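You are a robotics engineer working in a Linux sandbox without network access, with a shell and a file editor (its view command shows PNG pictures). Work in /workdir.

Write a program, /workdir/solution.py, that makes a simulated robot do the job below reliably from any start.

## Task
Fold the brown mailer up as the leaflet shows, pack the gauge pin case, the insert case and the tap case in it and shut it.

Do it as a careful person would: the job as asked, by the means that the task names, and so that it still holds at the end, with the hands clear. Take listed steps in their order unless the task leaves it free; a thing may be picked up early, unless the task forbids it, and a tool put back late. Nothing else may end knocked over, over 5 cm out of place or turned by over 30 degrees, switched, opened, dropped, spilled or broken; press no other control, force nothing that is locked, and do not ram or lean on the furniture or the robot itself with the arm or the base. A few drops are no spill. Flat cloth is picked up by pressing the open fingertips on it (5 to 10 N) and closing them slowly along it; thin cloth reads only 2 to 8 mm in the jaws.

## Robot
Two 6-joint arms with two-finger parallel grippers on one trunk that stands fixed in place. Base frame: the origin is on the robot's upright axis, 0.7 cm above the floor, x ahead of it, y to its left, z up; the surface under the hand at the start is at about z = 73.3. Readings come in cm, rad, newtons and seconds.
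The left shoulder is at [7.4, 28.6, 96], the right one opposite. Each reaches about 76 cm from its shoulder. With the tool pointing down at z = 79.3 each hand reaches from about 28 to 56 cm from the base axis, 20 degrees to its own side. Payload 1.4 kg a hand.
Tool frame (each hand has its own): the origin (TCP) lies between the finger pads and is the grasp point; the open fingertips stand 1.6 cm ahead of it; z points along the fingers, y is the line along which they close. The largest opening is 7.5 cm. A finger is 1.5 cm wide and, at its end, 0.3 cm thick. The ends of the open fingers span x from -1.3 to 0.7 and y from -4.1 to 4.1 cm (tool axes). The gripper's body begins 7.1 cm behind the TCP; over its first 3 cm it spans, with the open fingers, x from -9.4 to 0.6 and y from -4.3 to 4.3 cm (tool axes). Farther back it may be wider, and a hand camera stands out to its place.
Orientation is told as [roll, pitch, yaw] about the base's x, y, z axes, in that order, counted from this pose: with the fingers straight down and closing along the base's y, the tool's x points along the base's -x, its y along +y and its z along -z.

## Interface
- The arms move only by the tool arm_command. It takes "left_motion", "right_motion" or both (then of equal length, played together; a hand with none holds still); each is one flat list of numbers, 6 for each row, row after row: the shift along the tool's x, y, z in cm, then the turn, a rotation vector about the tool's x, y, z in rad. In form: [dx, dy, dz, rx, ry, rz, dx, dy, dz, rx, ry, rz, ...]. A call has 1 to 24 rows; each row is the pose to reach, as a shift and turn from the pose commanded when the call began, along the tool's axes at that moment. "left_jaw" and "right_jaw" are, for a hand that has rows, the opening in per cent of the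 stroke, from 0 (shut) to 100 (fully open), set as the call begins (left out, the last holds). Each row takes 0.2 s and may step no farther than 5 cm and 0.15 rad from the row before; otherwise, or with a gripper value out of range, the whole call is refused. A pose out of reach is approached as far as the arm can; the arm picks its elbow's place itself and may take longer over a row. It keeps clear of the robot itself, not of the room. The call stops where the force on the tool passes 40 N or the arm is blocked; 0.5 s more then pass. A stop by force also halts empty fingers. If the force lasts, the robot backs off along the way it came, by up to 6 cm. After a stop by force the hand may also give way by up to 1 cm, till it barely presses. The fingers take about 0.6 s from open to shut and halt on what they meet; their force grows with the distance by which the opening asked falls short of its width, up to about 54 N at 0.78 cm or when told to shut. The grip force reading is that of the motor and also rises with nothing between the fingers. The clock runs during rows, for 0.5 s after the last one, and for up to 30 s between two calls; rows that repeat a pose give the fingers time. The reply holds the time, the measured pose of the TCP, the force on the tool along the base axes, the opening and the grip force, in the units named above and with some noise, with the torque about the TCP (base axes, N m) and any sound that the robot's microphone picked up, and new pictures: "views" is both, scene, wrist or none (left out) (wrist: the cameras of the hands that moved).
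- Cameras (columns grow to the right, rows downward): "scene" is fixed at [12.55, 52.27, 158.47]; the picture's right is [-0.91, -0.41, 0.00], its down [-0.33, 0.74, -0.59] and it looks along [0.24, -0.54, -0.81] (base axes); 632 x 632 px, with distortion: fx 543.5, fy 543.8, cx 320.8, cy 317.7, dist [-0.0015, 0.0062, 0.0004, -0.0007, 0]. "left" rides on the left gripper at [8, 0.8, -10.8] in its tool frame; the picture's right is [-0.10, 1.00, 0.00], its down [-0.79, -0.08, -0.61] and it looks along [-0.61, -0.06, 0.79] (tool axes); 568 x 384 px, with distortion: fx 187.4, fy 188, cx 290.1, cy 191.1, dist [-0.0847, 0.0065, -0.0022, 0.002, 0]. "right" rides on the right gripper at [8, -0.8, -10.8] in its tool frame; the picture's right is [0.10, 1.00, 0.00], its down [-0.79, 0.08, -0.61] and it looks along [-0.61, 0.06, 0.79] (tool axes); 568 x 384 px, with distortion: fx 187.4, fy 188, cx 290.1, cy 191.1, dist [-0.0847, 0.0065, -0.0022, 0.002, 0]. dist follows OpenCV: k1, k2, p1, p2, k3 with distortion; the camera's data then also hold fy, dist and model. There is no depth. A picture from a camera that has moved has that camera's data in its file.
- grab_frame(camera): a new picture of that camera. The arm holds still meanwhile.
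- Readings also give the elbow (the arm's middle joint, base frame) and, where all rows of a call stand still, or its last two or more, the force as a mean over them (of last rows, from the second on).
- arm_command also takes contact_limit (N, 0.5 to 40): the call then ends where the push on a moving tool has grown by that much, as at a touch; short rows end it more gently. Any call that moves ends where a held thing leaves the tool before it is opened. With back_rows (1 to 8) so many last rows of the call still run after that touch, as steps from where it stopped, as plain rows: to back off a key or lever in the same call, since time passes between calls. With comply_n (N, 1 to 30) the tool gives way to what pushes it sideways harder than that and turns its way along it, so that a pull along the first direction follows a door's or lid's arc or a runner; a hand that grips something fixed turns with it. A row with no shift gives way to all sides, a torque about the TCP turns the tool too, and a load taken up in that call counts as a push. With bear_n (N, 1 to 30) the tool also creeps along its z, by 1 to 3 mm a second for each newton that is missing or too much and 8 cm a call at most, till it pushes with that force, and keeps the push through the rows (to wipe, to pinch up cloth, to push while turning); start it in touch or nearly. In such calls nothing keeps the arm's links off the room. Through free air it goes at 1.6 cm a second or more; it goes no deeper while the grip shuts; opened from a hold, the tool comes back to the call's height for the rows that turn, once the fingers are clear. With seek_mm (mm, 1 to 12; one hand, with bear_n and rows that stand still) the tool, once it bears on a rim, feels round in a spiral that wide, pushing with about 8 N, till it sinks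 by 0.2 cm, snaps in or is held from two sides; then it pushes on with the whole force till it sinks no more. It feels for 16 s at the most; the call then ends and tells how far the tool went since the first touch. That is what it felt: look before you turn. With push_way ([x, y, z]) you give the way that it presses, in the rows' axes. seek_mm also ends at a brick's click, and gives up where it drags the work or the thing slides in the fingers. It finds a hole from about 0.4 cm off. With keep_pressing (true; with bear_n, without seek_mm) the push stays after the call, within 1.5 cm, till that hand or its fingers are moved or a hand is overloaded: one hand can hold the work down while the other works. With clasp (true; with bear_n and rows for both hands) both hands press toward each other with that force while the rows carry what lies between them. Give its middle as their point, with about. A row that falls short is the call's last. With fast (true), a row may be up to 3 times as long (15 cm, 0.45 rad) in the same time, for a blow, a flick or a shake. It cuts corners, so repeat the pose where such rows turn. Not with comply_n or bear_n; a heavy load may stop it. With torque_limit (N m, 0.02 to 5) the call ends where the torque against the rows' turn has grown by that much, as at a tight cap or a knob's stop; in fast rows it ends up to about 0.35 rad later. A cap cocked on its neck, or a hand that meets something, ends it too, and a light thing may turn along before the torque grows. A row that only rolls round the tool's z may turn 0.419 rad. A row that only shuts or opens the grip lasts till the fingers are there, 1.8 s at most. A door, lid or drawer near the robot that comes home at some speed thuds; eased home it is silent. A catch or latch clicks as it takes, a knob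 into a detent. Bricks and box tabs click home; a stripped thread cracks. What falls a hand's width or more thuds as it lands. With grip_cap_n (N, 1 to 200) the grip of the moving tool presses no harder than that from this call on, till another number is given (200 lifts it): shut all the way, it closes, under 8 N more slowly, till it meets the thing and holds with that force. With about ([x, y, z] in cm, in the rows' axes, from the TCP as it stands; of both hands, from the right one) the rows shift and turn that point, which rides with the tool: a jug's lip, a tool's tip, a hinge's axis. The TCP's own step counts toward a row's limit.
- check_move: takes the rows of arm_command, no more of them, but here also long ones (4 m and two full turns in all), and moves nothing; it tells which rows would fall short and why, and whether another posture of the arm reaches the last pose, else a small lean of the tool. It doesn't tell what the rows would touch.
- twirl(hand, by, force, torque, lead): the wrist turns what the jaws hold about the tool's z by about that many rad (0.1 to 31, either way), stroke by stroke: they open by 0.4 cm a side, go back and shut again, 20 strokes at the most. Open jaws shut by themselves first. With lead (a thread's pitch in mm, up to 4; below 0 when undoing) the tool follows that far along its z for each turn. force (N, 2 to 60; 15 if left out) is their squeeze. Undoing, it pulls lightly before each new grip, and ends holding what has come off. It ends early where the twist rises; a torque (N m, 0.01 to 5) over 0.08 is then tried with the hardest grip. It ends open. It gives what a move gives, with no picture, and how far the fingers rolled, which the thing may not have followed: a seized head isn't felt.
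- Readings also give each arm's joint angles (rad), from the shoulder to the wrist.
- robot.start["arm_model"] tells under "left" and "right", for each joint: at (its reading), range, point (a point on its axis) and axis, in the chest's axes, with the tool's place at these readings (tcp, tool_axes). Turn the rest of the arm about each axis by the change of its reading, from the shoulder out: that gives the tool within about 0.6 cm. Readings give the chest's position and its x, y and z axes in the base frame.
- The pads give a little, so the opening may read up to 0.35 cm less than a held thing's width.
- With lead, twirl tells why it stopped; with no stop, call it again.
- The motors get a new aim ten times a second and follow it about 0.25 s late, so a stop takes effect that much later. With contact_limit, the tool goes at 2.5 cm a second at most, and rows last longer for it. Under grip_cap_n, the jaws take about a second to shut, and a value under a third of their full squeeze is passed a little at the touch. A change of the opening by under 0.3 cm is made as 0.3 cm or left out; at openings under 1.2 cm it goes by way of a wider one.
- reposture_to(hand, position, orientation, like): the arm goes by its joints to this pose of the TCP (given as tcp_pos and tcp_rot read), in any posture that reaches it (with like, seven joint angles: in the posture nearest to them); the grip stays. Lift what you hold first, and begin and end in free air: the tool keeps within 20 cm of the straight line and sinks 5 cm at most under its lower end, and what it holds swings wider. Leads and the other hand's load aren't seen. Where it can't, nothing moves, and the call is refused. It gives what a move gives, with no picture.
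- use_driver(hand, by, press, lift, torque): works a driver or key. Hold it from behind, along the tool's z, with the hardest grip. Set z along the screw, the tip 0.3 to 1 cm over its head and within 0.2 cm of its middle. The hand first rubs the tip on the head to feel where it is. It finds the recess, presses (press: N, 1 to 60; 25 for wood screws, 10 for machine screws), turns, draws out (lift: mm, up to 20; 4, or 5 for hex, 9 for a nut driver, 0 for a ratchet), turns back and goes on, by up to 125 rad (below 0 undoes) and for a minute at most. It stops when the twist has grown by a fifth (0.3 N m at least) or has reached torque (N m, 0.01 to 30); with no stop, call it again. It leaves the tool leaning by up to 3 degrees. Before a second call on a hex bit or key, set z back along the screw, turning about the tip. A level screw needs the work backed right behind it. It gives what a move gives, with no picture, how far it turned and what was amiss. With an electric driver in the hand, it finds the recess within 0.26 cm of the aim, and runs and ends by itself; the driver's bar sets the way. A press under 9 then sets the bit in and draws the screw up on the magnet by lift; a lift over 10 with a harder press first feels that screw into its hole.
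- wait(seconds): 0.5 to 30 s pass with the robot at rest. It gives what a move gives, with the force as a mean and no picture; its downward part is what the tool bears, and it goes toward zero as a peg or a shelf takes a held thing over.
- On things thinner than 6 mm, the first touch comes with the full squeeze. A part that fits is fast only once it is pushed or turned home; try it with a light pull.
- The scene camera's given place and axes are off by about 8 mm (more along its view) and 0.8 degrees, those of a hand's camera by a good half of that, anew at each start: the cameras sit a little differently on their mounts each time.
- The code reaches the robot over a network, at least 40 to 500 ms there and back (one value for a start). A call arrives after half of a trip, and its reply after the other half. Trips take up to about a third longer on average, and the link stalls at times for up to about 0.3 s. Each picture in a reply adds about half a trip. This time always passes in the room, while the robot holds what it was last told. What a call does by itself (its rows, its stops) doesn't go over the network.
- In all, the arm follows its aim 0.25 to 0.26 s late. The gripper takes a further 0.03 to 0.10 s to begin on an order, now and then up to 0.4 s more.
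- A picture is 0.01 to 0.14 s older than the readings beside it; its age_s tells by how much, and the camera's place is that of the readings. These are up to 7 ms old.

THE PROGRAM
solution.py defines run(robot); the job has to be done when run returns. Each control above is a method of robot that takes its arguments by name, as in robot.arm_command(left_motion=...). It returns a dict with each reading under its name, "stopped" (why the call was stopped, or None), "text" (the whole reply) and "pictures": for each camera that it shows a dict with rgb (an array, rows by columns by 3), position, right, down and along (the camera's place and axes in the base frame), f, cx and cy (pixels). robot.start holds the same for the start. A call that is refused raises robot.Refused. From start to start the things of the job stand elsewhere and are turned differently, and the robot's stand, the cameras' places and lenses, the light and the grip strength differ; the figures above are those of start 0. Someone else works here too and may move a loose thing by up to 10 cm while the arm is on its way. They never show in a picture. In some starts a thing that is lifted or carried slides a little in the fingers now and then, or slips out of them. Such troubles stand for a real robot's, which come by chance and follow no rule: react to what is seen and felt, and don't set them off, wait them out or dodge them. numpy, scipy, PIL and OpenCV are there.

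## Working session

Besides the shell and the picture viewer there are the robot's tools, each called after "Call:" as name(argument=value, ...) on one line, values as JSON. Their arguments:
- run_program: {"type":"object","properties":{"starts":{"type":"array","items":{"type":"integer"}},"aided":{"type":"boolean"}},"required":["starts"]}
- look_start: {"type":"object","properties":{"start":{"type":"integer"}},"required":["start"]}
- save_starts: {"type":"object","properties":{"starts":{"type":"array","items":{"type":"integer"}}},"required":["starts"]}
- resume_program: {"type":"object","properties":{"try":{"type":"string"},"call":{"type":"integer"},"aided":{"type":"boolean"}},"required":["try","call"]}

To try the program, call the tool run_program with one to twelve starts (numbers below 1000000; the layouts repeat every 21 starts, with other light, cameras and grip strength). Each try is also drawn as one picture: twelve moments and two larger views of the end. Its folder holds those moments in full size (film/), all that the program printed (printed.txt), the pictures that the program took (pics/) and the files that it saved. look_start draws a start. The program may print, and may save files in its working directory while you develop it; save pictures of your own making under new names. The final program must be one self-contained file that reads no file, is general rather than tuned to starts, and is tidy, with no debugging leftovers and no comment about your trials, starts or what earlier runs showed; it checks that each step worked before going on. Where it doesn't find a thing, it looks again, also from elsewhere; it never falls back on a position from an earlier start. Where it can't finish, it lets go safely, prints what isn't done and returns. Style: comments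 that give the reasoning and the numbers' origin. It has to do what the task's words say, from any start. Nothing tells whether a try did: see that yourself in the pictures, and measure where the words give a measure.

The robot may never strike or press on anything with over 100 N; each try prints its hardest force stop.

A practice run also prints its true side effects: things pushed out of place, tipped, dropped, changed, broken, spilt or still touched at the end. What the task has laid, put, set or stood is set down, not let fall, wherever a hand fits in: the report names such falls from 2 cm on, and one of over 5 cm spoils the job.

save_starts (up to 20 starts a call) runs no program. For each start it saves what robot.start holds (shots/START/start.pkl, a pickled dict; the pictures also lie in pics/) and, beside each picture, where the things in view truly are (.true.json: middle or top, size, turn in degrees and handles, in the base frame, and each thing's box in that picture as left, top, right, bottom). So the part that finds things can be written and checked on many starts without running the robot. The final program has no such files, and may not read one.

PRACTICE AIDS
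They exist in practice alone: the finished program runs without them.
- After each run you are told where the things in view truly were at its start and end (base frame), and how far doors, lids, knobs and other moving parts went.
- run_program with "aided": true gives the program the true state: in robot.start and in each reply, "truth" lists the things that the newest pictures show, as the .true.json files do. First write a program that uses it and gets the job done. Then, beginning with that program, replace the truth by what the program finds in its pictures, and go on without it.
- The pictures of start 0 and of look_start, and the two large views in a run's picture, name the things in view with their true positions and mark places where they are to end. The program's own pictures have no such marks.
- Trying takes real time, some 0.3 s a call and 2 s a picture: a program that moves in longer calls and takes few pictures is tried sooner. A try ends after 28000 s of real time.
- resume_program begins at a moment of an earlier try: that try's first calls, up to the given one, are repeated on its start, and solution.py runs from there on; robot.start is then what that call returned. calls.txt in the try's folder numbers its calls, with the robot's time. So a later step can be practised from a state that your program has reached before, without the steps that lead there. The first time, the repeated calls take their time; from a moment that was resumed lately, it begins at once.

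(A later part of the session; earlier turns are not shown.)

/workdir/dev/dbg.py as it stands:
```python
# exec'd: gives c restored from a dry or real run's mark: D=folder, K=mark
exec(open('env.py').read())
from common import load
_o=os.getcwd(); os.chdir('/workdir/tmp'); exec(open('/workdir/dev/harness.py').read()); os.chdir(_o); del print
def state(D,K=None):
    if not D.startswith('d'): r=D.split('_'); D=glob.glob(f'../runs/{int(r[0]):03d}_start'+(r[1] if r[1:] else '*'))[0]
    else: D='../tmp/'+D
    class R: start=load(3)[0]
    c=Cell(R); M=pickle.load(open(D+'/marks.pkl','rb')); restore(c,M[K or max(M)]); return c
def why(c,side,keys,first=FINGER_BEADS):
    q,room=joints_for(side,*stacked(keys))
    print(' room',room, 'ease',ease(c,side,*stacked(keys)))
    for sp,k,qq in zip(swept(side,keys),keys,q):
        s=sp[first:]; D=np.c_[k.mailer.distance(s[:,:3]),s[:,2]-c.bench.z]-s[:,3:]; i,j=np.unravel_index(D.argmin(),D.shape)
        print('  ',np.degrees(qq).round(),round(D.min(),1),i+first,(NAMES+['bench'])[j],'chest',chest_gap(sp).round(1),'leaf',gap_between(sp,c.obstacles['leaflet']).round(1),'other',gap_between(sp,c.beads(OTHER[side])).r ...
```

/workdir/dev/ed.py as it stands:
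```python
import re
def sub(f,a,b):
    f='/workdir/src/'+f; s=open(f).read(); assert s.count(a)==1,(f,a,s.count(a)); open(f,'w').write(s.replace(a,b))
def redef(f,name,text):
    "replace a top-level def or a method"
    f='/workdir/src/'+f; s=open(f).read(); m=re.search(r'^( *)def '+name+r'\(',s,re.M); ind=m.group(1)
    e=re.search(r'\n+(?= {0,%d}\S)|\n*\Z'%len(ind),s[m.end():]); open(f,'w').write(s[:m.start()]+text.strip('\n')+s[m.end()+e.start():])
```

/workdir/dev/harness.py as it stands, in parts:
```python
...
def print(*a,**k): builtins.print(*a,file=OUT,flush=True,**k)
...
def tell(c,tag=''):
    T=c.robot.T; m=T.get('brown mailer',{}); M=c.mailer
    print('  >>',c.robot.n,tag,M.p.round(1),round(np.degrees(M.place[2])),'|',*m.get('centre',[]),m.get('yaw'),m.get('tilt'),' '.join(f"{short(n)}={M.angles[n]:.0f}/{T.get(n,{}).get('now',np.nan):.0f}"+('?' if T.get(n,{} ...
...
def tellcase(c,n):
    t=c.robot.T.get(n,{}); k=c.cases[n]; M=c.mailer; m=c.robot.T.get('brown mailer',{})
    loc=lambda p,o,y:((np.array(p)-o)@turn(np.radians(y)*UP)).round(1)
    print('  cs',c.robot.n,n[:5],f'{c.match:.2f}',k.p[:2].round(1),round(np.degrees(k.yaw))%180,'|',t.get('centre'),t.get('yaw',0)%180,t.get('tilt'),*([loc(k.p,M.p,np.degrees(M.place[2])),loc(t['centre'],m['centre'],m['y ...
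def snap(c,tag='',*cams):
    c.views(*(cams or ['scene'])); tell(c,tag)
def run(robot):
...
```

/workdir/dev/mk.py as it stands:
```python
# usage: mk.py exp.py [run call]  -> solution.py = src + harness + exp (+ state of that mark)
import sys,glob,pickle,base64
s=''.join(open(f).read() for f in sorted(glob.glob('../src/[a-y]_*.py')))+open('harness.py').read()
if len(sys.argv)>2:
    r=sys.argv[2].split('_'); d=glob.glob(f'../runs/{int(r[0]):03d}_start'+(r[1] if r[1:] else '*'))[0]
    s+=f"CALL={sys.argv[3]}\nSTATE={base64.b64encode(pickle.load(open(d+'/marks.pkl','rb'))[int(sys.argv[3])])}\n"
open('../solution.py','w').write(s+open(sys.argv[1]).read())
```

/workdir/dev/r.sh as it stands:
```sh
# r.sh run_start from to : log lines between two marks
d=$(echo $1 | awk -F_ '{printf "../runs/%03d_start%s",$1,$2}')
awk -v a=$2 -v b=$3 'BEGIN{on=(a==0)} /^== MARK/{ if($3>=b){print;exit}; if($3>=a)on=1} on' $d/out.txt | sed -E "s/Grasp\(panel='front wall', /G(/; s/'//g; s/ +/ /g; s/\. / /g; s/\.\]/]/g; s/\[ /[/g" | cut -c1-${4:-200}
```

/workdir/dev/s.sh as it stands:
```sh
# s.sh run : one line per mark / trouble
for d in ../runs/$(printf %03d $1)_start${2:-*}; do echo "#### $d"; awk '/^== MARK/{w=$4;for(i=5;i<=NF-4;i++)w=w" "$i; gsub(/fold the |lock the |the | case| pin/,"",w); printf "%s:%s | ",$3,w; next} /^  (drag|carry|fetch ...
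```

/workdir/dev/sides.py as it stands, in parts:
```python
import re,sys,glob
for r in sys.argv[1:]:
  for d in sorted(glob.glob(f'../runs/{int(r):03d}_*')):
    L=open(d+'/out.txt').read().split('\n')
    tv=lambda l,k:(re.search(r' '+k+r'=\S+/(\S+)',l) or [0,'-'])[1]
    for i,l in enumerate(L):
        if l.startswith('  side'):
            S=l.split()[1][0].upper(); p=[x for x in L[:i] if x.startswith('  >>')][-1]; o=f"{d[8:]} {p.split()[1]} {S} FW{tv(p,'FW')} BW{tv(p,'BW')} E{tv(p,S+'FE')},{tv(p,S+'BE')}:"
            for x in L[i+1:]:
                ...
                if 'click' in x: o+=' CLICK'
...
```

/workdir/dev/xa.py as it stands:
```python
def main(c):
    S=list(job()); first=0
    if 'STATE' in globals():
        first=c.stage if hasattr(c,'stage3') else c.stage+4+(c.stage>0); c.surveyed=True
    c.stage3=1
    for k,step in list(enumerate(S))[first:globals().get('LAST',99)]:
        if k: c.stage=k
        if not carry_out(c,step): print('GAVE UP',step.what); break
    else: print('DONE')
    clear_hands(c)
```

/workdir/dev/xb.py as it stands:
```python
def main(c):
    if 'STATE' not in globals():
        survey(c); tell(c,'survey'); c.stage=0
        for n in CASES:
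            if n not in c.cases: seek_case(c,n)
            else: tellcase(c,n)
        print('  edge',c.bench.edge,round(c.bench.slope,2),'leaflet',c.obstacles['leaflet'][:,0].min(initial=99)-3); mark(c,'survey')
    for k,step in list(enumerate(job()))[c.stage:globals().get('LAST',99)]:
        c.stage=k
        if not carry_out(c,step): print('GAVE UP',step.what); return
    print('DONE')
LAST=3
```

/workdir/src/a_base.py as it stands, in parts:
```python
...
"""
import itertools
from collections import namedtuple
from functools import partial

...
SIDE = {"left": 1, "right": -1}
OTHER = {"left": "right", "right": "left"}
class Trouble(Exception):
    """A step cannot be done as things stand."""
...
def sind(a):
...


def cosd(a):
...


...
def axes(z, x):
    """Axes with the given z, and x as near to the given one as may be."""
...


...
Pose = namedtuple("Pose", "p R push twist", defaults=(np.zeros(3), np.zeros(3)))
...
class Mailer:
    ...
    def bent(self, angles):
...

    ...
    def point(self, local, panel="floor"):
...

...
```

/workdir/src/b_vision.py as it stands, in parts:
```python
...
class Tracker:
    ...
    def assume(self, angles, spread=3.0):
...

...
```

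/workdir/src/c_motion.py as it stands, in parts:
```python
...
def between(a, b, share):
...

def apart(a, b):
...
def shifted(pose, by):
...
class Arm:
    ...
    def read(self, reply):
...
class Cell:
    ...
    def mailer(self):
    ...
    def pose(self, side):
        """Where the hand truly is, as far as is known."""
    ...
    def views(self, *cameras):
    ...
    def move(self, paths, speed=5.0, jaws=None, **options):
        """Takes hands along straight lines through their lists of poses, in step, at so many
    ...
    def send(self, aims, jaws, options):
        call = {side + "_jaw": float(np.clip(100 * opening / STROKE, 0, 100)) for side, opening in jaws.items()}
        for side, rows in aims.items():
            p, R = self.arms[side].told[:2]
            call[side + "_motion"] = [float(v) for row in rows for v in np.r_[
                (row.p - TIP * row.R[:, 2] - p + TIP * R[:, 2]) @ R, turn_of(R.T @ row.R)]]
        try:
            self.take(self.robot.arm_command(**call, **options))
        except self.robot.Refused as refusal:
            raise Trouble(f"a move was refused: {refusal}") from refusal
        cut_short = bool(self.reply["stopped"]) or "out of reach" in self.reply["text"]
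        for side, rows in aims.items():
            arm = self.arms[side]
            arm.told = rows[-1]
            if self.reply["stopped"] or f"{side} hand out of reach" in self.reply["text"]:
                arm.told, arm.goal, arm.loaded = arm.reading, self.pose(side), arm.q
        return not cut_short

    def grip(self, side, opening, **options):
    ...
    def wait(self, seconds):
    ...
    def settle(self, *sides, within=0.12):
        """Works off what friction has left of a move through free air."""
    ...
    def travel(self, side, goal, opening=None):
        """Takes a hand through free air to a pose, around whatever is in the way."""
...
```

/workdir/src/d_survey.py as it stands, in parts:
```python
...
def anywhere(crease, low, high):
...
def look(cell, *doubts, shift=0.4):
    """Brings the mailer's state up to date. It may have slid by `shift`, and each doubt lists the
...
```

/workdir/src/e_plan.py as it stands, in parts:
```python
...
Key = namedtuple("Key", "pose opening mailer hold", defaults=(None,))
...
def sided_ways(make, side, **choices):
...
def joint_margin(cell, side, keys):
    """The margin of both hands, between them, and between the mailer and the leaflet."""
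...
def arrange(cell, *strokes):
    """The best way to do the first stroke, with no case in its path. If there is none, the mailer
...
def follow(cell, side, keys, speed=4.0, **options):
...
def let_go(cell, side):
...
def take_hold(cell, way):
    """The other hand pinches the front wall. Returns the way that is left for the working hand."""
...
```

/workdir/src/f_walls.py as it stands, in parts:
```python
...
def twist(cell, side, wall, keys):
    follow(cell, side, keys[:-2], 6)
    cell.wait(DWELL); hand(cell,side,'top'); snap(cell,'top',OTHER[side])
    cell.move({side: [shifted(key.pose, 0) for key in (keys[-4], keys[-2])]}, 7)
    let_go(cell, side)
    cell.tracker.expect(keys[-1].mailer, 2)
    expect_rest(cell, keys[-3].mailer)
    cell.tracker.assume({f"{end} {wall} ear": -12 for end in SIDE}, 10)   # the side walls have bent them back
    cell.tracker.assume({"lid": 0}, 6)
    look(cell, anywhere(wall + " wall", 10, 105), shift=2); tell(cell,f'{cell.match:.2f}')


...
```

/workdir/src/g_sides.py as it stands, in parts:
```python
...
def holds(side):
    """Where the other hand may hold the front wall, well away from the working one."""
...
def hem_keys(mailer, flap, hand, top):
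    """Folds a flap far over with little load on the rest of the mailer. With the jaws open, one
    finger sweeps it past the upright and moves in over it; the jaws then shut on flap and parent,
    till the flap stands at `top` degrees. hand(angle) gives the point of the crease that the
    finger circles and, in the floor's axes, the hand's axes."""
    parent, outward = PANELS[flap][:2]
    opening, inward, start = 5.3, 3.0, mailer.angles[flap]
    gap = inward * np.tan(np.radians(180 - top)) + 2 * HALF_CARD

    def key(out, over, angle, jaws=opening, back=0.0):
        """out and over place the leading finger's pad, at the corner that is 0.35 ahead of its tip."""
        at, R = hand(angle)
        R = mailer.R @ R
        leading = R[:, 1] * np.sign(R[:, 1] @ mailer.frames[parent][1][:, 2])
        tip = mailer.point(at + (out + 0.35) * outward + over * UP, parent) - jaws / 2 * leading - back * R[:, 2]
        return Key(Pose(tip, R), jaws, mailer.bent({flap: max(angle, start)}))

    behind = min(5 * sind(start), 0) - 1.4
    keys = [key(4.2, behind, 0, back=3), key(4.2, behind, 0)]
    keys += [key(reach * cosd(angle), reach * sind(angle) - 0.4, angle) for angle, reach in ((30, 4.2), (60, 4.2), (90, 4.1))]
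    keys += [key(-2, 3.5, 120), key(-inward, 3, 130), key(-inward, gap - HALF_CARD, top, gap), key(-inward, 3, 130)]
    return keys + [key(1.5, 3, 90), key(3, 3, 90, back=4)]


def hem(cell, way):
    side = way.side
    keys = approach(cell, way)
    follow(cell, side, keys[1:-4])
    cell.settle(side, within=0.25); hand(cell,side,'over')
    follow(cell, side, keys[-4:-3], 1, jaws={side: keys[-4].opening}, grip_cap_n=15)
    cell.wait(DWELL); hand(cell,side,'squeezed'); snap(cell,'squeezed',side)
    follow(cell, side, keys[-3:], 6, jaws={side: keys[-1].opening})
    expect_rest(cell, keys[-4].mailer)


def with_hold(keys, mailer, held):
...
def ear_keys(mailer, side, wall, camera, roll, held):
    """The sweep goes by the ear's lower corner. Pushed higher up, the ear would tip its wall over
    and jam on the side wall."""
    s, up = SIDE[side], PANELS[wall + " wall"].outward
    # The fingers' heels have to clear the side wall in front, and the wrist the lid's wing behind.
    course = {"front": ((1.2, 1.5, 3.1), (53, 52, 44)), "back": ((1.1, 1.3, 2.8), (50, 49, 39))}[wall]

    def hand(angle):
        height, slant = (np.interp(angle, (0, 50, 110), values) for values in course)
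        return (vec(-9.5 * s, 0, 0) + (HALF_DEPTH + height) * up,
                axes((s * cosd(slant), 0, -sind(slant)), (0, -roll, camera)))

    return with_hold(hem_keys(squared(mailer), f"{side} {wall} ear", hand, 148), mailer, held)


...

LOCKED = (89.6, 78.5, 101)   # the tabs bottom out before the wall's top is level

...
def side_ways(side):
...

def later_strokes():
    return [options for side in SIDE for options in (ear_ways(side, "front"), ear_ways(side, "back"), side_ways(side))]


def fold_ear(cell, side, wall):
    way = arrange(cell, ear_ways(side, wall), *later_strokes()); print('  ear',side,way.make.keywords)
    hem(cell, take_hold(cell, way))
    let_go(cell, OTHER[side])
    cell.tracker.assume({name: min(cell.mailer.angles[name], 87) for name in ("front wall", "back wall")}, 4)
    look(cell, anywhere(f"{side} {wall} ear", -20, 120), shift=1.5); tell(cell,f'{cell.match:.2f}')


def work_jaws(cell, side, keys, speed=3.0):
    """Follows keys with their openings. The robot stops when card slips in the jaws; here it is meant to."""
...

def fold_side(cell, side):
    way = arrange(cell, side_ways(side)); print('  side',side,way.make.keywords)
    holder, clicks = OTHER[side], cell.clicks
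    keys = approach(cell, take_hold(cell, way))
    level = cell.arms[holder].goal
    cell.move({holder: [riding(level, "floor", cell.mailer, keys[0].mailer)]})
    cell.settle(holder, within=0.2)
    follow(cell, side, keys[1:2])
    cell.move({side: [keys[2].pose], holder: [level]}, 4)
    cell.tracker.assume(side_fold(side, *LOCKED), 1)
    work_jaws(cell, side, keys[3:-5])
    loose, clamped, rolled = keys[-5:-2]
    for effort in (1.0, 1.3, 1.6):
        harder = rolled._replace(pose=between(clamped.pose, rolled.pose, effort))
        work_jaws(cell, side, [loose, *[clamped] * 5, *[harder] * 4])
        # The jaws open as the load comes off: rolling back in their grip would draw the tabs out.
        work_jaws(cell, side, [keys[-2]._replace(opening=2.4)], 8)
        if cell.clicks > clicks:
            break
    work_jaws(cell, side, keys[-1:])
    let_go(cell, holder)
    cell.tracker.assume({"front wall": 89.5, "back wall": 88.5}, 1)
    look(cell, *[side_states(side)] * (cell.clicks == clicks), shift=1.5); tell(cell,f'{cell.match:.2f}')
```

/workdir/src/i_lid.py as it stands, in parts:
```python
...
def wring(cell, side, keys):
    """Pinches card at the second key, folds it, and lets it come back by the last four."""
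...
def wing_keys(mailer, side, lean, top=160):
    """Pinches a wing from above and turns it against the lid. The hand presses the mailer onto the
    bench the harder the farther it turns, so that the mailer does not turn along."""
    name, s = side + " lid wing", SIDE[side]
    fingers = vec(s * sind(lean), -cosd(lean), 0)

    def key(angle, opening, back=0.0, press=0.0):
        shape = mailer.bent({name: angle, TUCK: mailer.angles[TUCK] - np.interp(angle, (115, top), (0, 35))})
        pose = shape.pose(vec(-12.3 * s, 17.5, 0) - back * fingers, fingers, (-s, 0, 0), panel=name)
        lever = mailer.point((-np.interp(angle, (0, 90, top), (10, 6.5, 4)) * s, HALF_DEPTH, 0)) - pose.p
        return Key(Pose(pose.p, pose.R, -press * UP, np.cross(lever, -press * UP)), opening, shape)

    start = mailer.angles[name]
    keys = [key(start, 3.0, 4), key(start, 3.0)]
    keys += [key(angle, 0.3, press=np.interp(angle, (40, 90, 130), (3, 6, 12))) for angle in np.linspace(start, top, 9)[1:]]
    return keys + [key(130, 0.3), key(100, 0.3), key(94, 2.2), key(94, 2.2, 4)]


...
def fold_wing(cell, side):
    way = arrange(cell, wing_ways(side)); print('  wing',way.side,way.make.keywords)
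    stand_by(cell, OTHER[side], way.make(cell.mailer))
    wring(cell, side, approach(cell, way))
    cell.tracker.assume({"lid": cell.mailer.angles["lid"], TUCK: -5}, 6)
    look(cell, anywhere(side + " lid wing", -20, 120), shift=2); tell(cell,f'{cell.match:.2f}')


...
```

View /workdir/tmp/a.png

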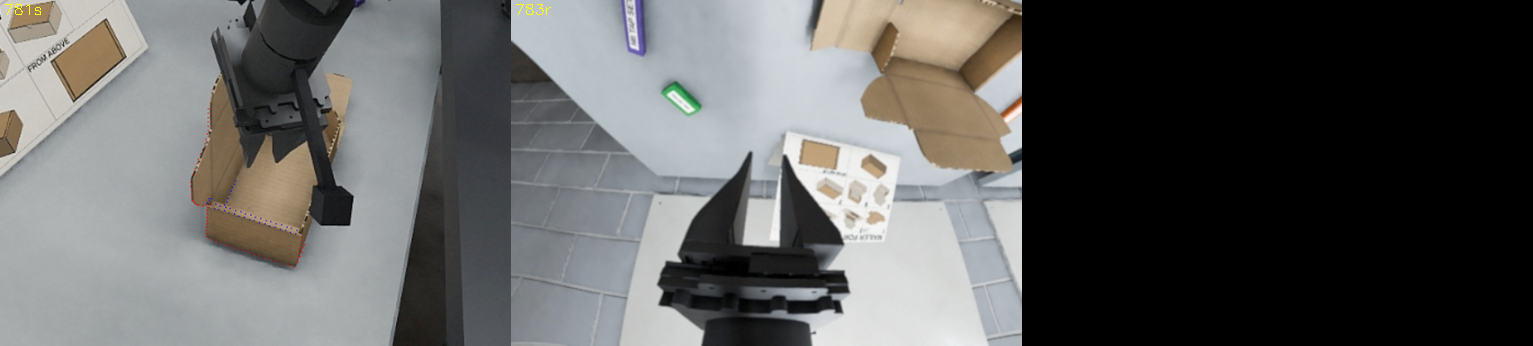

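```bash
cd /workdir; cp -r src bak/src051; grep -n "\.match" src/*.py | grep -v "tell(" | cut -c1-170; cd dev; cat > /tmp/e.py <<'E'
exec(open('ed.py').read())
sub('a_base.py','import itertools\n','import itertools\nimport re\n')
sub('a_base.py','from functools','from contextlib import suppress\nfrom functools')
sub('c_motion.py','''        cut_short = bool(self.reply["stopped"]) or "out of reach" in self.reply["text"]
        for side, rows in aims.items():
            arm = self.arms[side]
            arm.told = rows[-1]
            if self.reply["stopped"] or f"{side} hand out of reach" in self.reply["text"]:
                arm.told, arm.goal, arm.loaded = arm.reading, self.pose(side), arm.q
        return not cut_short
''','''        # A row that falls short ends the call, and the robot counts on from as far as it got.
        short = re.search(r"(\\w+) hand out of reach.*?row (\\d+)(?:.*?short by ([\\d.]+) cm)?", self.reply["text"])
        for side, rows in aims.items():
            arm = self.arms[side]
            before, arm.told = [arm.told, *rows[:short and int(short[2])]][-2:]
            if short and short[1] == side:
                missing = float(short[3] or 99) + 0.01
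                arm.told = between(arm.told, before, missing / max(apart(arm.told, before)[0], missing))
            if self.reply["stopped"]:
                arm.told = arm.reading
            if short or self.reply["stopped"]:
                arm.goal, arm.loaded = self.pose(side), arm.q
        return not (short or self.reply["stopped"])
''')
redef('e_plan.py','approach','''
def approach(cell, way, flap=None):
    """Brings a hand to its first key, and corrects it by what the cameras see from there, where they
    also tell a flap's angle best. Returns the keys for the mailer as it now lies."""
    before, keys = cell.mailer, way.make(cell.mailer)
    cell.travel(way.side, keys[0].pose, None if len(cell.arms[way.side].load) else keys[0].opening)
    look(cell, *[anywhere(flap, before.angles[flap] - 27, before.angles[flap] + 18)] if flap else [])
    if flap:
        keys = way.make(before.bent({flap: cell.mailer.angles[flap]}))
    fresh = way.make(cell.mailer)
    if apart(fresh[0].pose, keys[0].pose)[0] > 1.5:
        raise Trouble("the mailer is not where it was")
    cell.move({way.side: [fresh[0].pose]})
    cell.settle(way.side)
    return fresh
''')
sub('g_sides.py','''    behind = min(5 * sind(start), 0) - 1.4
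    keys = [key(4.2, behind, 0, back=3), key(4.2, behind, 0)]
    keys += [key(reach * cosd(angle), reach * sind(angle) - 0.4, angle) for angle, reach in ((30, 4.2), (60, 4.2), (90, 4.1))]
''','''    behind = 5 * sind(min(start, -10)) - 1.4
    keys = [key(4.2, behind, -30, back=3), key(4.2, behind, -30)]
    keys += [key(4.15 * cosd(angle), 4.15 * sind(angle) - 0.4, angle) for angle in (0, 30, 60, 90)]
''')
sub('g_sides.py','''def hem(cell, way):
    side = way.side
    keys = approach(cell, way)''','''def hem(cell, way, flap):
    side = way.side
    keys = approach(cell, way, flap)''')
sub('g_sides.py','''    course = {"front": ((1.2, 1.5, 3.1), (53, 52, 44)), "back": ((1.1, 1.3, 2.8), (50, 49, 39))}[wall]
''','''    course = {"front": ((1.6, 1.25, 1.5, 3.1), (53, 53, 52, 44)), "back": ((1.9, 1.4, 1.4, 2.8), (50, 50, 49, 39))}[wall]
''')
sub('g_sides.py','(0, 50, 110), values','(-30, 0, 50, 110), values')
sub('g_sides.py','hem(cell, take_hold(cell, way))','hem(cell, take_hold(cell, way), f"{side} {wall} ear")')
sub('g_sides.py','ear", -20, 120)','ear", -32, 120)')
sub('i_lid.py','wring(cell, side, approach(cell, way))','wring(cell, side, approach(cell, way, side + " lid wing"))')
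sub('g_sides.py','''LOCKED = (89.6, 78.5, 101)   # the tabs bottom out before the wall's top is level''','''LOCKED = (89.6, 86, 93)   # the tabs bottom out before the wall's top is quite level''')
sub('g_sides.py','''def later_strokes():''','''def draw_up_keys(mailer, side, slant, camera, held):
    """A back wall that leans back lifts its ears, which then jam the side wall's top. The open jaws
    go astride the lid's wing and draw it forward till the ears stand on the floor."""
    s, wing = SIDE[side], side + " lid wing"
    R = mailer.R @ axes((s * cosd(slant), 0, -sind(slant)), (0, 0, camera))
    standing = mailer.bent({"back wall": 89})
    drawn = mailer.bent({"back wall": 93, "lid": mailer.angles["lid"] + 7, wing: mailer.angles[wing] + 7})

    def key(shape, ahead=0.0, back=0.0):
        return Key(Pose(shape.point((-11.8 * s, 17, ahead), wing) - back * R[:, 2], R), 6.0, shape)

    return with_hold([key(mailer, 0, 5), key(mailer), key(drawn, 2.8), key(standing), key(standing, 0, 5)], mailer, held)


def draw_up_ways(side):
    return sided_ways(draw_up_keys, side, slant=(45, 60), camera=(1, -1), held=holds(side))


def draw_up_back_wall(cell):
    way = arrange(cell, draw_up_ways("left") + draw_up_ways("right")); print('  draw up',way.make.keywords)
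    keys = approach(cell, take_hold(cell, way), way.side + " lid wing")
    follow(cell, way.side, keys[1:3])
    cell.wait(2); hand(cell,way.side,'drawn'); snap(cell,'drawn')
    follow(cell, way.side, keys[3:], 3)
    let_go(cell, OTHER[way.side])
    cell.tracker.assume({"back wall": 88, "lid": cell.mailer.angles["lid"] + 3}, 4)
    look(cell, shift=1.5); tell(cell,f'{cell.match:.2f}')


def later_strokes():''')
sub('g_sides.py','''def fold_side(cell, side):
''','''def fold_side(cell, side):
    if cell.mailer.angles[OTHER[side] + " outer wall"] < 80:
        arrange(cell, side_ways(side))
        draw_up_back_wall(cell)
''')
sub('g_sides.py','''        work_jaws(cell, side, [loose, *[clamped] * 5, *[harder] * 4])
''','''        with suppress(Trouble):   # where the robot stops, it has pressed as hard as it may
            work_jaws(cell, side, [loose, *[clamped] * 5, *[harder] * 4])
''')
E
python3 /tmp/e.py; cat > /tmp/t.py <<'E'
exec(open('dbg.py').read())
for D,K in (('51_4',406),('51_7',378),('51_9',391),('51_2',532),('51_1',382)):
    c=state(D,K); print(D,c.mailer.place,{n:round(c.mailer.angles[n]) for n in('back wall','lid','left lid wing','right lid wing')})
    for s in SIDE:
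        print(' ',s,[round(float(joint_margin(c,w.side,w.make(c.mailer))),1) for w in draw_up_ways(s)], [round(float(joint_margin(c,w.side,w.make(c.mailer.bent({'back wall':90,'lid':3})))),1) for w in side_ways(s)])
E
python3 /tmp/t.py
```

```text
src/b_vision.py:175:    match = cv2.matchTemplate(patch, cv2.GaussianBlur(template, (0, 0), zoom), cv2.TM_CCOEFF_NORMED)
src/c_motion.py:100:        self.match = 0.0                            # how much of the mailer's outline the last look found
src/d_survey.py:155:    cell.match = match #dbg
src/d_survey.py:219:    cell.match, tracker.x, tracker.P = max(results, key=lambda result: result[0])Traceback (most recent call last):
  File "/tmp/t.py", line 1, in <module>
    exec(open('dbg.py').read())
    ~~~~^^^^^^^^^^^^^^^^^^^^^^^
  File "<string>", line 3, in <module>
ModuleNotFoundError: No module named 'common'
```

```bash
cd /workdir/dev; sed -i 's/    cell.match = match #dbg/    cell.cmatch = match #dbg/' ../src/d_survey.py; sed -i "s/n\[:5\],f'{c.match:.2f}'/n[:5],f'{getattr(c,\"cmatch\",0):.2f}'/" harness.py; cp /tmp/t.py t.py; python3 t.py
```

```text
51_4 [42.05 -0.43 -1.56] {'back wall': 74, 'lid': 0, 'left lid wing': 0, 'right lid wing': 0}
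  left [0.6, 3.0, 0.5, 0.6, 3.0, 0.5, 0.6, 2.9, 0.5, 0.6, 3.0, 0.5] [-1.6, 2.5, -1.8, -0.8, 2.2, -3.0]
  right [0.9, 3.0, -0.1, 0.9, 3.0, -0.1, 0.9, 3.0, -0.1, 0.9, 3.0, -0.1] [-1.6, 2.5, -1.6, -0.9, 2.5, -2.7]
51_7 [44.13  0.28 -1.57] {'back wall': 74, 'lid': 1, 'left lid wing': 0, 'right lid wing': 0}
  left [0.2, 3.0, 0.4, 0.2, 3.0, 0.4, 0.2, 3.0, 0.4, 0.2, 2.7, 0.4] [-1.3, 2.4, -1.6, -0.6, 2.6, -2.6]
  right [0.2, 3.0, 0.5, 0.2, 3.0, 0.5, 0.2, 3.0, 0.5, 0.2, 2.7, 0.5] [-1.3, 2.5, -1.6, -0.5, 2.6, -2.7]
51_9 [40.05  0.65 -1.57] {'back wall': 74, 'lid': 2, 'left lid wing': 0, 'right lid wing': 0}
  left [0.5, 3.0, -0.3, 0.5, 3.0, -0.3, 0.5, 3.0, -0.3, 0.5, 3.0, -0.3] [-1.9, 2.5, -1.8, -1.3, 2.3, -3.0]
  right [0.2, 3.0, 0.1, 0.2, 3.0, 0.1, 0.2, 2.8, 0.1, 0.2, 3.0, 0.1] [-1.9, 2.3, -1.9, -1.2, 2.0, -3.2]
51_2 [42.52  6.14 -1.59] {'back wall': 87, 'lid': 0, 'left lid wing': 0, 'right lid wing': 0}
  left [1.9, 3.0, -1.6, 1.9, 3.0, -1.6, 1.9, 3.0, -1.6, 1.9, 3.0, -1.6] [-1.2, 2.1, -1.6, -0.9, 3.0, -2.1]
  right [-0.9, 1.4, 1.4, -0.9, 3.0, 2.3, -0.9, 1.1, 1.1, -0.9, 3.0, 2.3] [-1.3, 1.7, -2.2, -1.1, 1.6, -3.8]
51_1 [46.    4.68 -1.58] {'back wall': 77, 'lid': 1, 'left lid wing': 0, 'right lid wing': 0}
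  left [0.9, 2.4, -0.6, 0.9, 2.2, -0.6, 0.9, 2.4, -0.6, 0.9, 1.8, -0.6] [-0.9, 2.1, -1.1, -0.4, 3.0, -2.1]
  right [-0.9, 2.3, 2.0, -0.9, 3.0, 2.0, -0.9, 1.9, 1.9, -0.9, 1.3, 1.3] [-0.9, 2.3, -1.9, -0.4, 2.2, -3.1]
```

```bash
cd /workdir/dev; cat > /tmp/e.py <<'E'
exec(open('ed.py').read())
sub('f_walls.py','''    cell.tracker.assume({f"{end} {wall} ear": -12 for end in SIDE}, 10)   # the side walls have bent them back
    cell.tracker.assume({"lid": 0}, 6)
''','''    cell.tracker.assume({f"{end} {wall} ear": -18 for end in SIDE}, 8)   # the side walls have bent them back
    if wall == "back":
        cell.tracker.assume({"lid": 0, side + " lid wing": -11}, 6)
''')
E
python3 /tmp/e.py; (cat xa.py; echo LAST=13) > xb.py; python3 mk.py xb.py 51_4 406
```

```text
(no output)
```

Call:
resume_program(try="051_start4", call=406, aided=true)

```text
start 4: the program ran to its end; ended at 975 s after 157 calls; force stops 0; side effects: none; picture: runs/052_start4/film.png
truly, at the start (base frame, cm): brown mailer middle [27.7, -5.7, 74.3], turned -96.0 degrees; gauge pin case middle [47.8, -45.3, 75.0], turned 22.0 degrees; brown mailer inside top [28.1, -5.8, 74.5], turned -96.0 degrees; insert case middle [49.3, 24.4, 75.0], turned -136.0 degrees; tap case middle [29.8, -37.5, 75.0], turned -122.0 degrees; brown mailer left outer wall middle [29.1, 7.0, 74.3], turned to -0.0 degrees (shut 90.0, open 0.0); brown mailer left front ear middle [20.9, 7.0, 74.3], turned to -0.0 degrees (shut 90.0, open 0.0); brown mailer left wall top middle [29.5, 10.2, 74.3], turned to 0.0 degrees (shut 90.0, open 0.0); brown mailer front wall middle [19.5, -4.8, 74.3], turned to -0.0 degrees (shut 90.0, open 0.0); brown mailer left back ear middle [37.2, 5.2, 74.3],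 turned to 0.0 degrees (shut 90.0, open 0.0); brown mailer back wall middle [36.0, -6.6, 74.3], turned to -0.0 degrees (shut 90.0, open 0.0); brown mailer right inner wall middle [25.7, -24.8, 74.3], turned to 0.0 degrees (shut 90.0, open 0.0); brown mailer left inner wall middle [29.8, 13.3, 74.3], turned to 0.0 degrees (shut 90.0, open 0.0); brown mailer right wall top middle [26.0, -21.6, 74.3], turned to 0.0 degrees (shut 90.0, open 0.0); brown mailer right outer wall middle [26.4, -18.4, 74.3], turned to -0.0 degrees (shut 90.0, open 0.0); brown mailer right back ear middle [34.6, -18.4, 74.3], turned to 0.0 degrees (shut 90.0, open 0.0)
truly, at the end (base frame, cm): brown mailer middle [40.6, -1.7, 74.3], turned -93.0 degrees; brown mailer inside top [41.0, -1.8, 74.5], turned -93.0 degrees; insert case middle [50.5, 34.9, 75.0], turned -173.0 degrees; tap case middle [32.7, -45.8, 75.0], turned 149.0 degrees; brown mailer left lid wing middle [46.5, 8.8, 85.4], turned to 0.2 degrees (shut 90.0, open 0.0); brown mailer right lid wing middle [46.1, -12.7, 85.4], turned to -15.8 degrees (shut 90.0, open 0.0); brown mailer right wall top middle [40.2, -11.3, 80.2], turned to 88.8 degrees (shut 90.0, open 0.0); brown mailer left wall top middle [41.0, 7.8, 80.2], turned to 86.4 degrees (shut 90.0, open 0.0); brown mailer tuck flap middle [46.1, -2.0, 93.2], turned to 0.0 degrees (shut 90.0, open 0.0); brown mailer right front ear middle [37.2, -11.1, 77.1], turned to 89.5 degrees (shut 90.0, open 0.0); brown mailer right outer wall middle [40.1, -11.6, 77.3], turned to 89.5 degrees (shut 90.0, open 0.0); brown mailer right inner wall middle [40.2, -10.9, 77.3], turned to 90.5 degrees (shut 90.0, open 0.0); brown mailer left outer wall middle [41.1, 8.1, 77.3], turned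 to 89.5 degrees (shut 90.0, open 0.0); brown mailer left inner wall middle [41.0, 7.4, 77.3], turned to 92.8 degrees (shut 90.0, open 0.0); brown mailer lid middle [46.0, -2.0, 85.4], turned to 0.3 degrees (shut 90.0, open 0.0); brown mailer front wall middle [35.2, -1.5, 77.2], turned to 90.8 degrees (shut 90.0, open 0.0)
truly, parts that move: brown mailer left outer wall turns from 90 (shut) to 0 (open) degrees: -0 at the start, -0 to 90.4 on the way, 89.5 at the end; brown mailer left front ear turns from 90 (shut) to 0 (open) degrees: -0 at the start, -42.9 to 154.4 on the way, 89.5 at the end; brown mailer left wall top turns from 90 (shut) to 0 (open) degrees: 0 at the start, 0 to 99.2 on the way, 86.4 at the end; brown mailer front wall turns from 90 (shut) to 0 (open) degrees: -0 at the start, -0 to 151.9 on the way, 90.8 at the end; brown mailer left back ear turns from 90 (shut) to 0 (open) degrees: 0 at the start, -37.8 to 149.2 on the way, 89.5 at the end; brown mailer back wall turns from 90 (shut) to 0 (open) degrees: -0 at the start, -0.4 to 150.4 on the way, 89.6 at the end; brown mailer right inner wall turns from 90 (shut) to 0 (open) degrees: 0 at the start, 0 to 92.2 on the way, 90.5 at the end; brown mailer left inner wall turns from 90 (shut) to 0 (open) degrees: 0 at the start, 0 to 94.9 on the way, 92.8 at the end
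```

```bash
cd /workdir/dev; sh r.sh 52_4 0 2000 190 | head -8; python3 sides.py 52 | cut -c1-150; sh s.sh 52
```

```text
 draw up {side: left, slant: 45, camera: 1, held: G(along=5.0, slant=45, camera=1)}
 438 l drawn at [-11.6 1.5 11.1] err [-0.3 0.6 0.2] [1 0 0] F [-2 6 -3] T [-5 -8 -5] w 5.94
 >> 439 drawn [41.8 -0.4 74.3] -90 | 41.5 -1.9 74.4 -92.0 0 FW=90/91 BW=74/92 RFE=86/91 RBE=86/91 RLW=-0/-16 LFE=90/92 LBE=89/89 LLW=3/3
 >> 446 0.79 [41.9 -0.5 74.3] -89 | 41.5 -1.9 74.3 -92.0 0 FW=90/91 BW=90/90 RFE=86/91 RBE=86/91 RLW=-0/-16 LFE=90/92? LBE=89/89
 side left {side: left, lean: 25, held: G(along=5.0, slant=45, camera=1)}
 484 l at [-9.2 -0.7 9.2] err [-0.7 0.3 -0.1] [0 1 1] F [-5 -3 0] T [7 -4 -6] w 0.0
 >> 485 grip 40.6 [41.7 -0.3 74.3] -90 | 41.4 -1.7 74.3 -93.0 0 FW=89/91 BW=90/90 RFE=86/91 RBE=86/91 RLW=-0/-16? LFE=90/92 LBE=89/90 LOW=90/90 LWT=86/6 LIW=93/5
 486 l at [-7.7 -0.8 3 ] err [0.1 0.2 -0.2] [0 0 0] F [-1 -2 4] T [-5 4 -1] w 4.52
052_start4 446 L FW91 BW90 E92,89: 6/5 99/36 98/52 85/79 CLICK 86/95 86/93 86/93 86/93
052_start4 503 R FW91 BW90 E91,91: 8/6 99/32 99/51 84/81 CLICK 88/92 89/90 89/90 89/90
#### ../runs/052_start4
  !! 492 None heard: click, click
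503:left side wall | 
  !! 543 None heard: click, click
554:right side wall | 
   DONE563:end | 
```

```bash
cd /workdir/dev; cat dryall.sh; python3 - <<'E'
s=open('harness.py').read()
s=s.replace("    c.views(*(cams or ['scene'])); tell(c,tag)","    if globals().get('SNAP'): c.views(*(cams or ['scene'])); tell(c,tag)")
open('harness.py','w').write(s)
E
timeout 560 sh dryall.sh 6 8 10 12 13 15 16 17 2>&1 | cut -c1-200 | tail -30
```

```text
# dry-runs the given layouts, two at a time
cd /workdir/dev; for i in "$@"; do echo $i; done | xargs -P2 -I{} sh -c 'OMP_NUM_THREADS=1 OPENBLAS_NUM_THREADS=1 timeout 120 python3 dry.py {} > ../tmp/err{}.txt 2>&1'
for i in "$@"; do echo "$i: drags $(grep -c '^  drag' ../tmp/d$i/out.txt) carries $(grep -c '^  carry' ../tmp/d$i/out.txt) picks $(grep -c '^  pick' ../tmp/d$i/out.txt) $(grep edge ../tmp/d$i/out.txt) $(tail -2 ../tmp/d$i/out.txt | tr '\n' ' ')"; grep -B1 TROUBLE ../tmp/d$i/out.txt | grep -v '^--' | paste - - | uniq -c | cut -c1-220; cat ../tmp/err$i.txt | tail -3; done
6: drags 0 carries 0 picks 0  DONE == MARK 565 end t 186.19999999999996 cpu 11 
8: drags 0 carries 0 picks 0  DONE == MARK 567 end t 187.79999999999995 cpu 11 
10: drags 0 carries 0 picks 0  DONE == MARK 566 end t 186.89999999999998 cpu 11 
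12: drags 0 carries 0 picks 0  DONE == MARK 565 end t 185.99999999999997 cpu 11 
13: drags 0 carries 0 picks 0  DONE == MARK 565 end t 186.19999999999996 cpu 11 
15: drags 0 carries 0 picks 0  DONE == MARK 565 end t 186.2 cpu 11 
16: drags 0 carries 0 picks 0  DONE == MARK 565 end t 185.99999999999997 cpu 11 
17: drags 0 carries 0 picks 0  DONE == MARK 567 end t 187.79999999999995 cpu 11 
```

```bash
cd /workdir/dev; python3 mk.py xa.py; timeout 560 sh dryall.sh 6 8 10 12 13 15 16 17 2>&1 | cut -c1-200 | tail -30
```

```text
6: drags 1 carries 4 picks 6   edge 17.0 -0.03 leaflet 64.0 GAVE UP fold the left lid wing == MARK 410 end t 753.4 cpu 50 
      8 fold the left lid wing: the mailer cannot be brought within reach	TROUBLE 9 ['carry_out', 'fold_wing', 'arrange']
8: drags 1 carries 6 picks 5   edge 32.5 0.0 leaflet 76.0 GAVE UP fold the right lid wing == MARK 420 end t 783.1000000000001 cpu 44 
      8 fold the right lid wing: the mailer cannot be brought within reach	TROUBLE 9 ['carry_out', 'fold_wing', 'arrange']
10: drags 1 carries 6 picks 5   edge 19.5 0.06 leaflet 66.0 DONE == MARK 484 end t 899.2 cpu 42 
12: drags 0 carries 3 picks 5   edge 23.5 0.08 leaflet 72.0 GAVE UP fold the left lid wing == MARK 367 end t 683.7 cpu 26 
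      8 fold the left lid wing: the mailer cannot be brought within reach	TROUBLE 9 ['carry_out', 'fold_wing', 'arrange']
13: drags 1 carries 6 picks 6   edge 16.5 -0.03 leaflet 63.0 DONE == MARK 498 end t 946.199999999999 cpu 45 
15: drags 1 carries 6 picks 5   edge 27.5 -0.09 leaflet 77.0 DONE == MARK 512 end t 924.3999999999991 cpu 29 
16: drags 1 carries 4 picks 4   edge 21.5 0.0 leaflet 71.0 GAVE UP fold the left lid wing == MARK 376 end t 699.4000000000002 cpu 39 
      8 fold the left lid wing: the mailer cannot be brought within reach	TROUBLE 9 ['carry_out', 'fold_wing', 'arrange']
17: drags 1 carries 7 picks 4   edge 22.0 0.12 leaflet 69.0 DONE == MARK 490 end t 884.9999999999994 cpu 51 
```

```bash
cd /workdir/dev; cat > /tmp/e.py <<'E'
exec(open('ed.py').read())
sub('i_lid.py','''    start = mailer.angles[name]
    keys = [key(start, 3.0, 4), key(start, 3.0)]
''','''    # The wrist cannot follow a wing that is bent back; the jaws go astride it as if it were not.
    start = max(mailer.angles[name], 0)
    bent_back = mailer.point((-12.3 * s, 17.5, 0), name) - key(start, 0).pose.p
    keys = [Key(shifted(key(start, 0, back).pose, bent_back), 3.2, mailer) for back in (4, 0)]
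''')
E
python3 /tmp/e.py; python3 mk.py xa.py; timeout 560 sh dryall.sh 6 8 12 16 2>&1 | cut -c1-200 | tail -30
```

```text
6: drags 1 carries 6 picks 6   edge 17.0 -0.03 leaflet 64.0 DONE == MARK 506 end t 932.9999999999998 cpu 48 
8: drags 1 carries 9 picks 5   edge 32.5 0.0 leaflet 76.0 DONE == MARK 510 end t 952.0000000000001 cpu 50 
12: drags 0 carries 6 picks 5   edge 23.5 0.08 leaflet 72.0 DONE == MARK 469 end t 870.8999999999995 cpu 27 
16: drags 1 carries 6 picks 4   edge 21.5 0.0 leaflet 71.0 DONE == MARK 468 end t 875.8 cpu 40 
```

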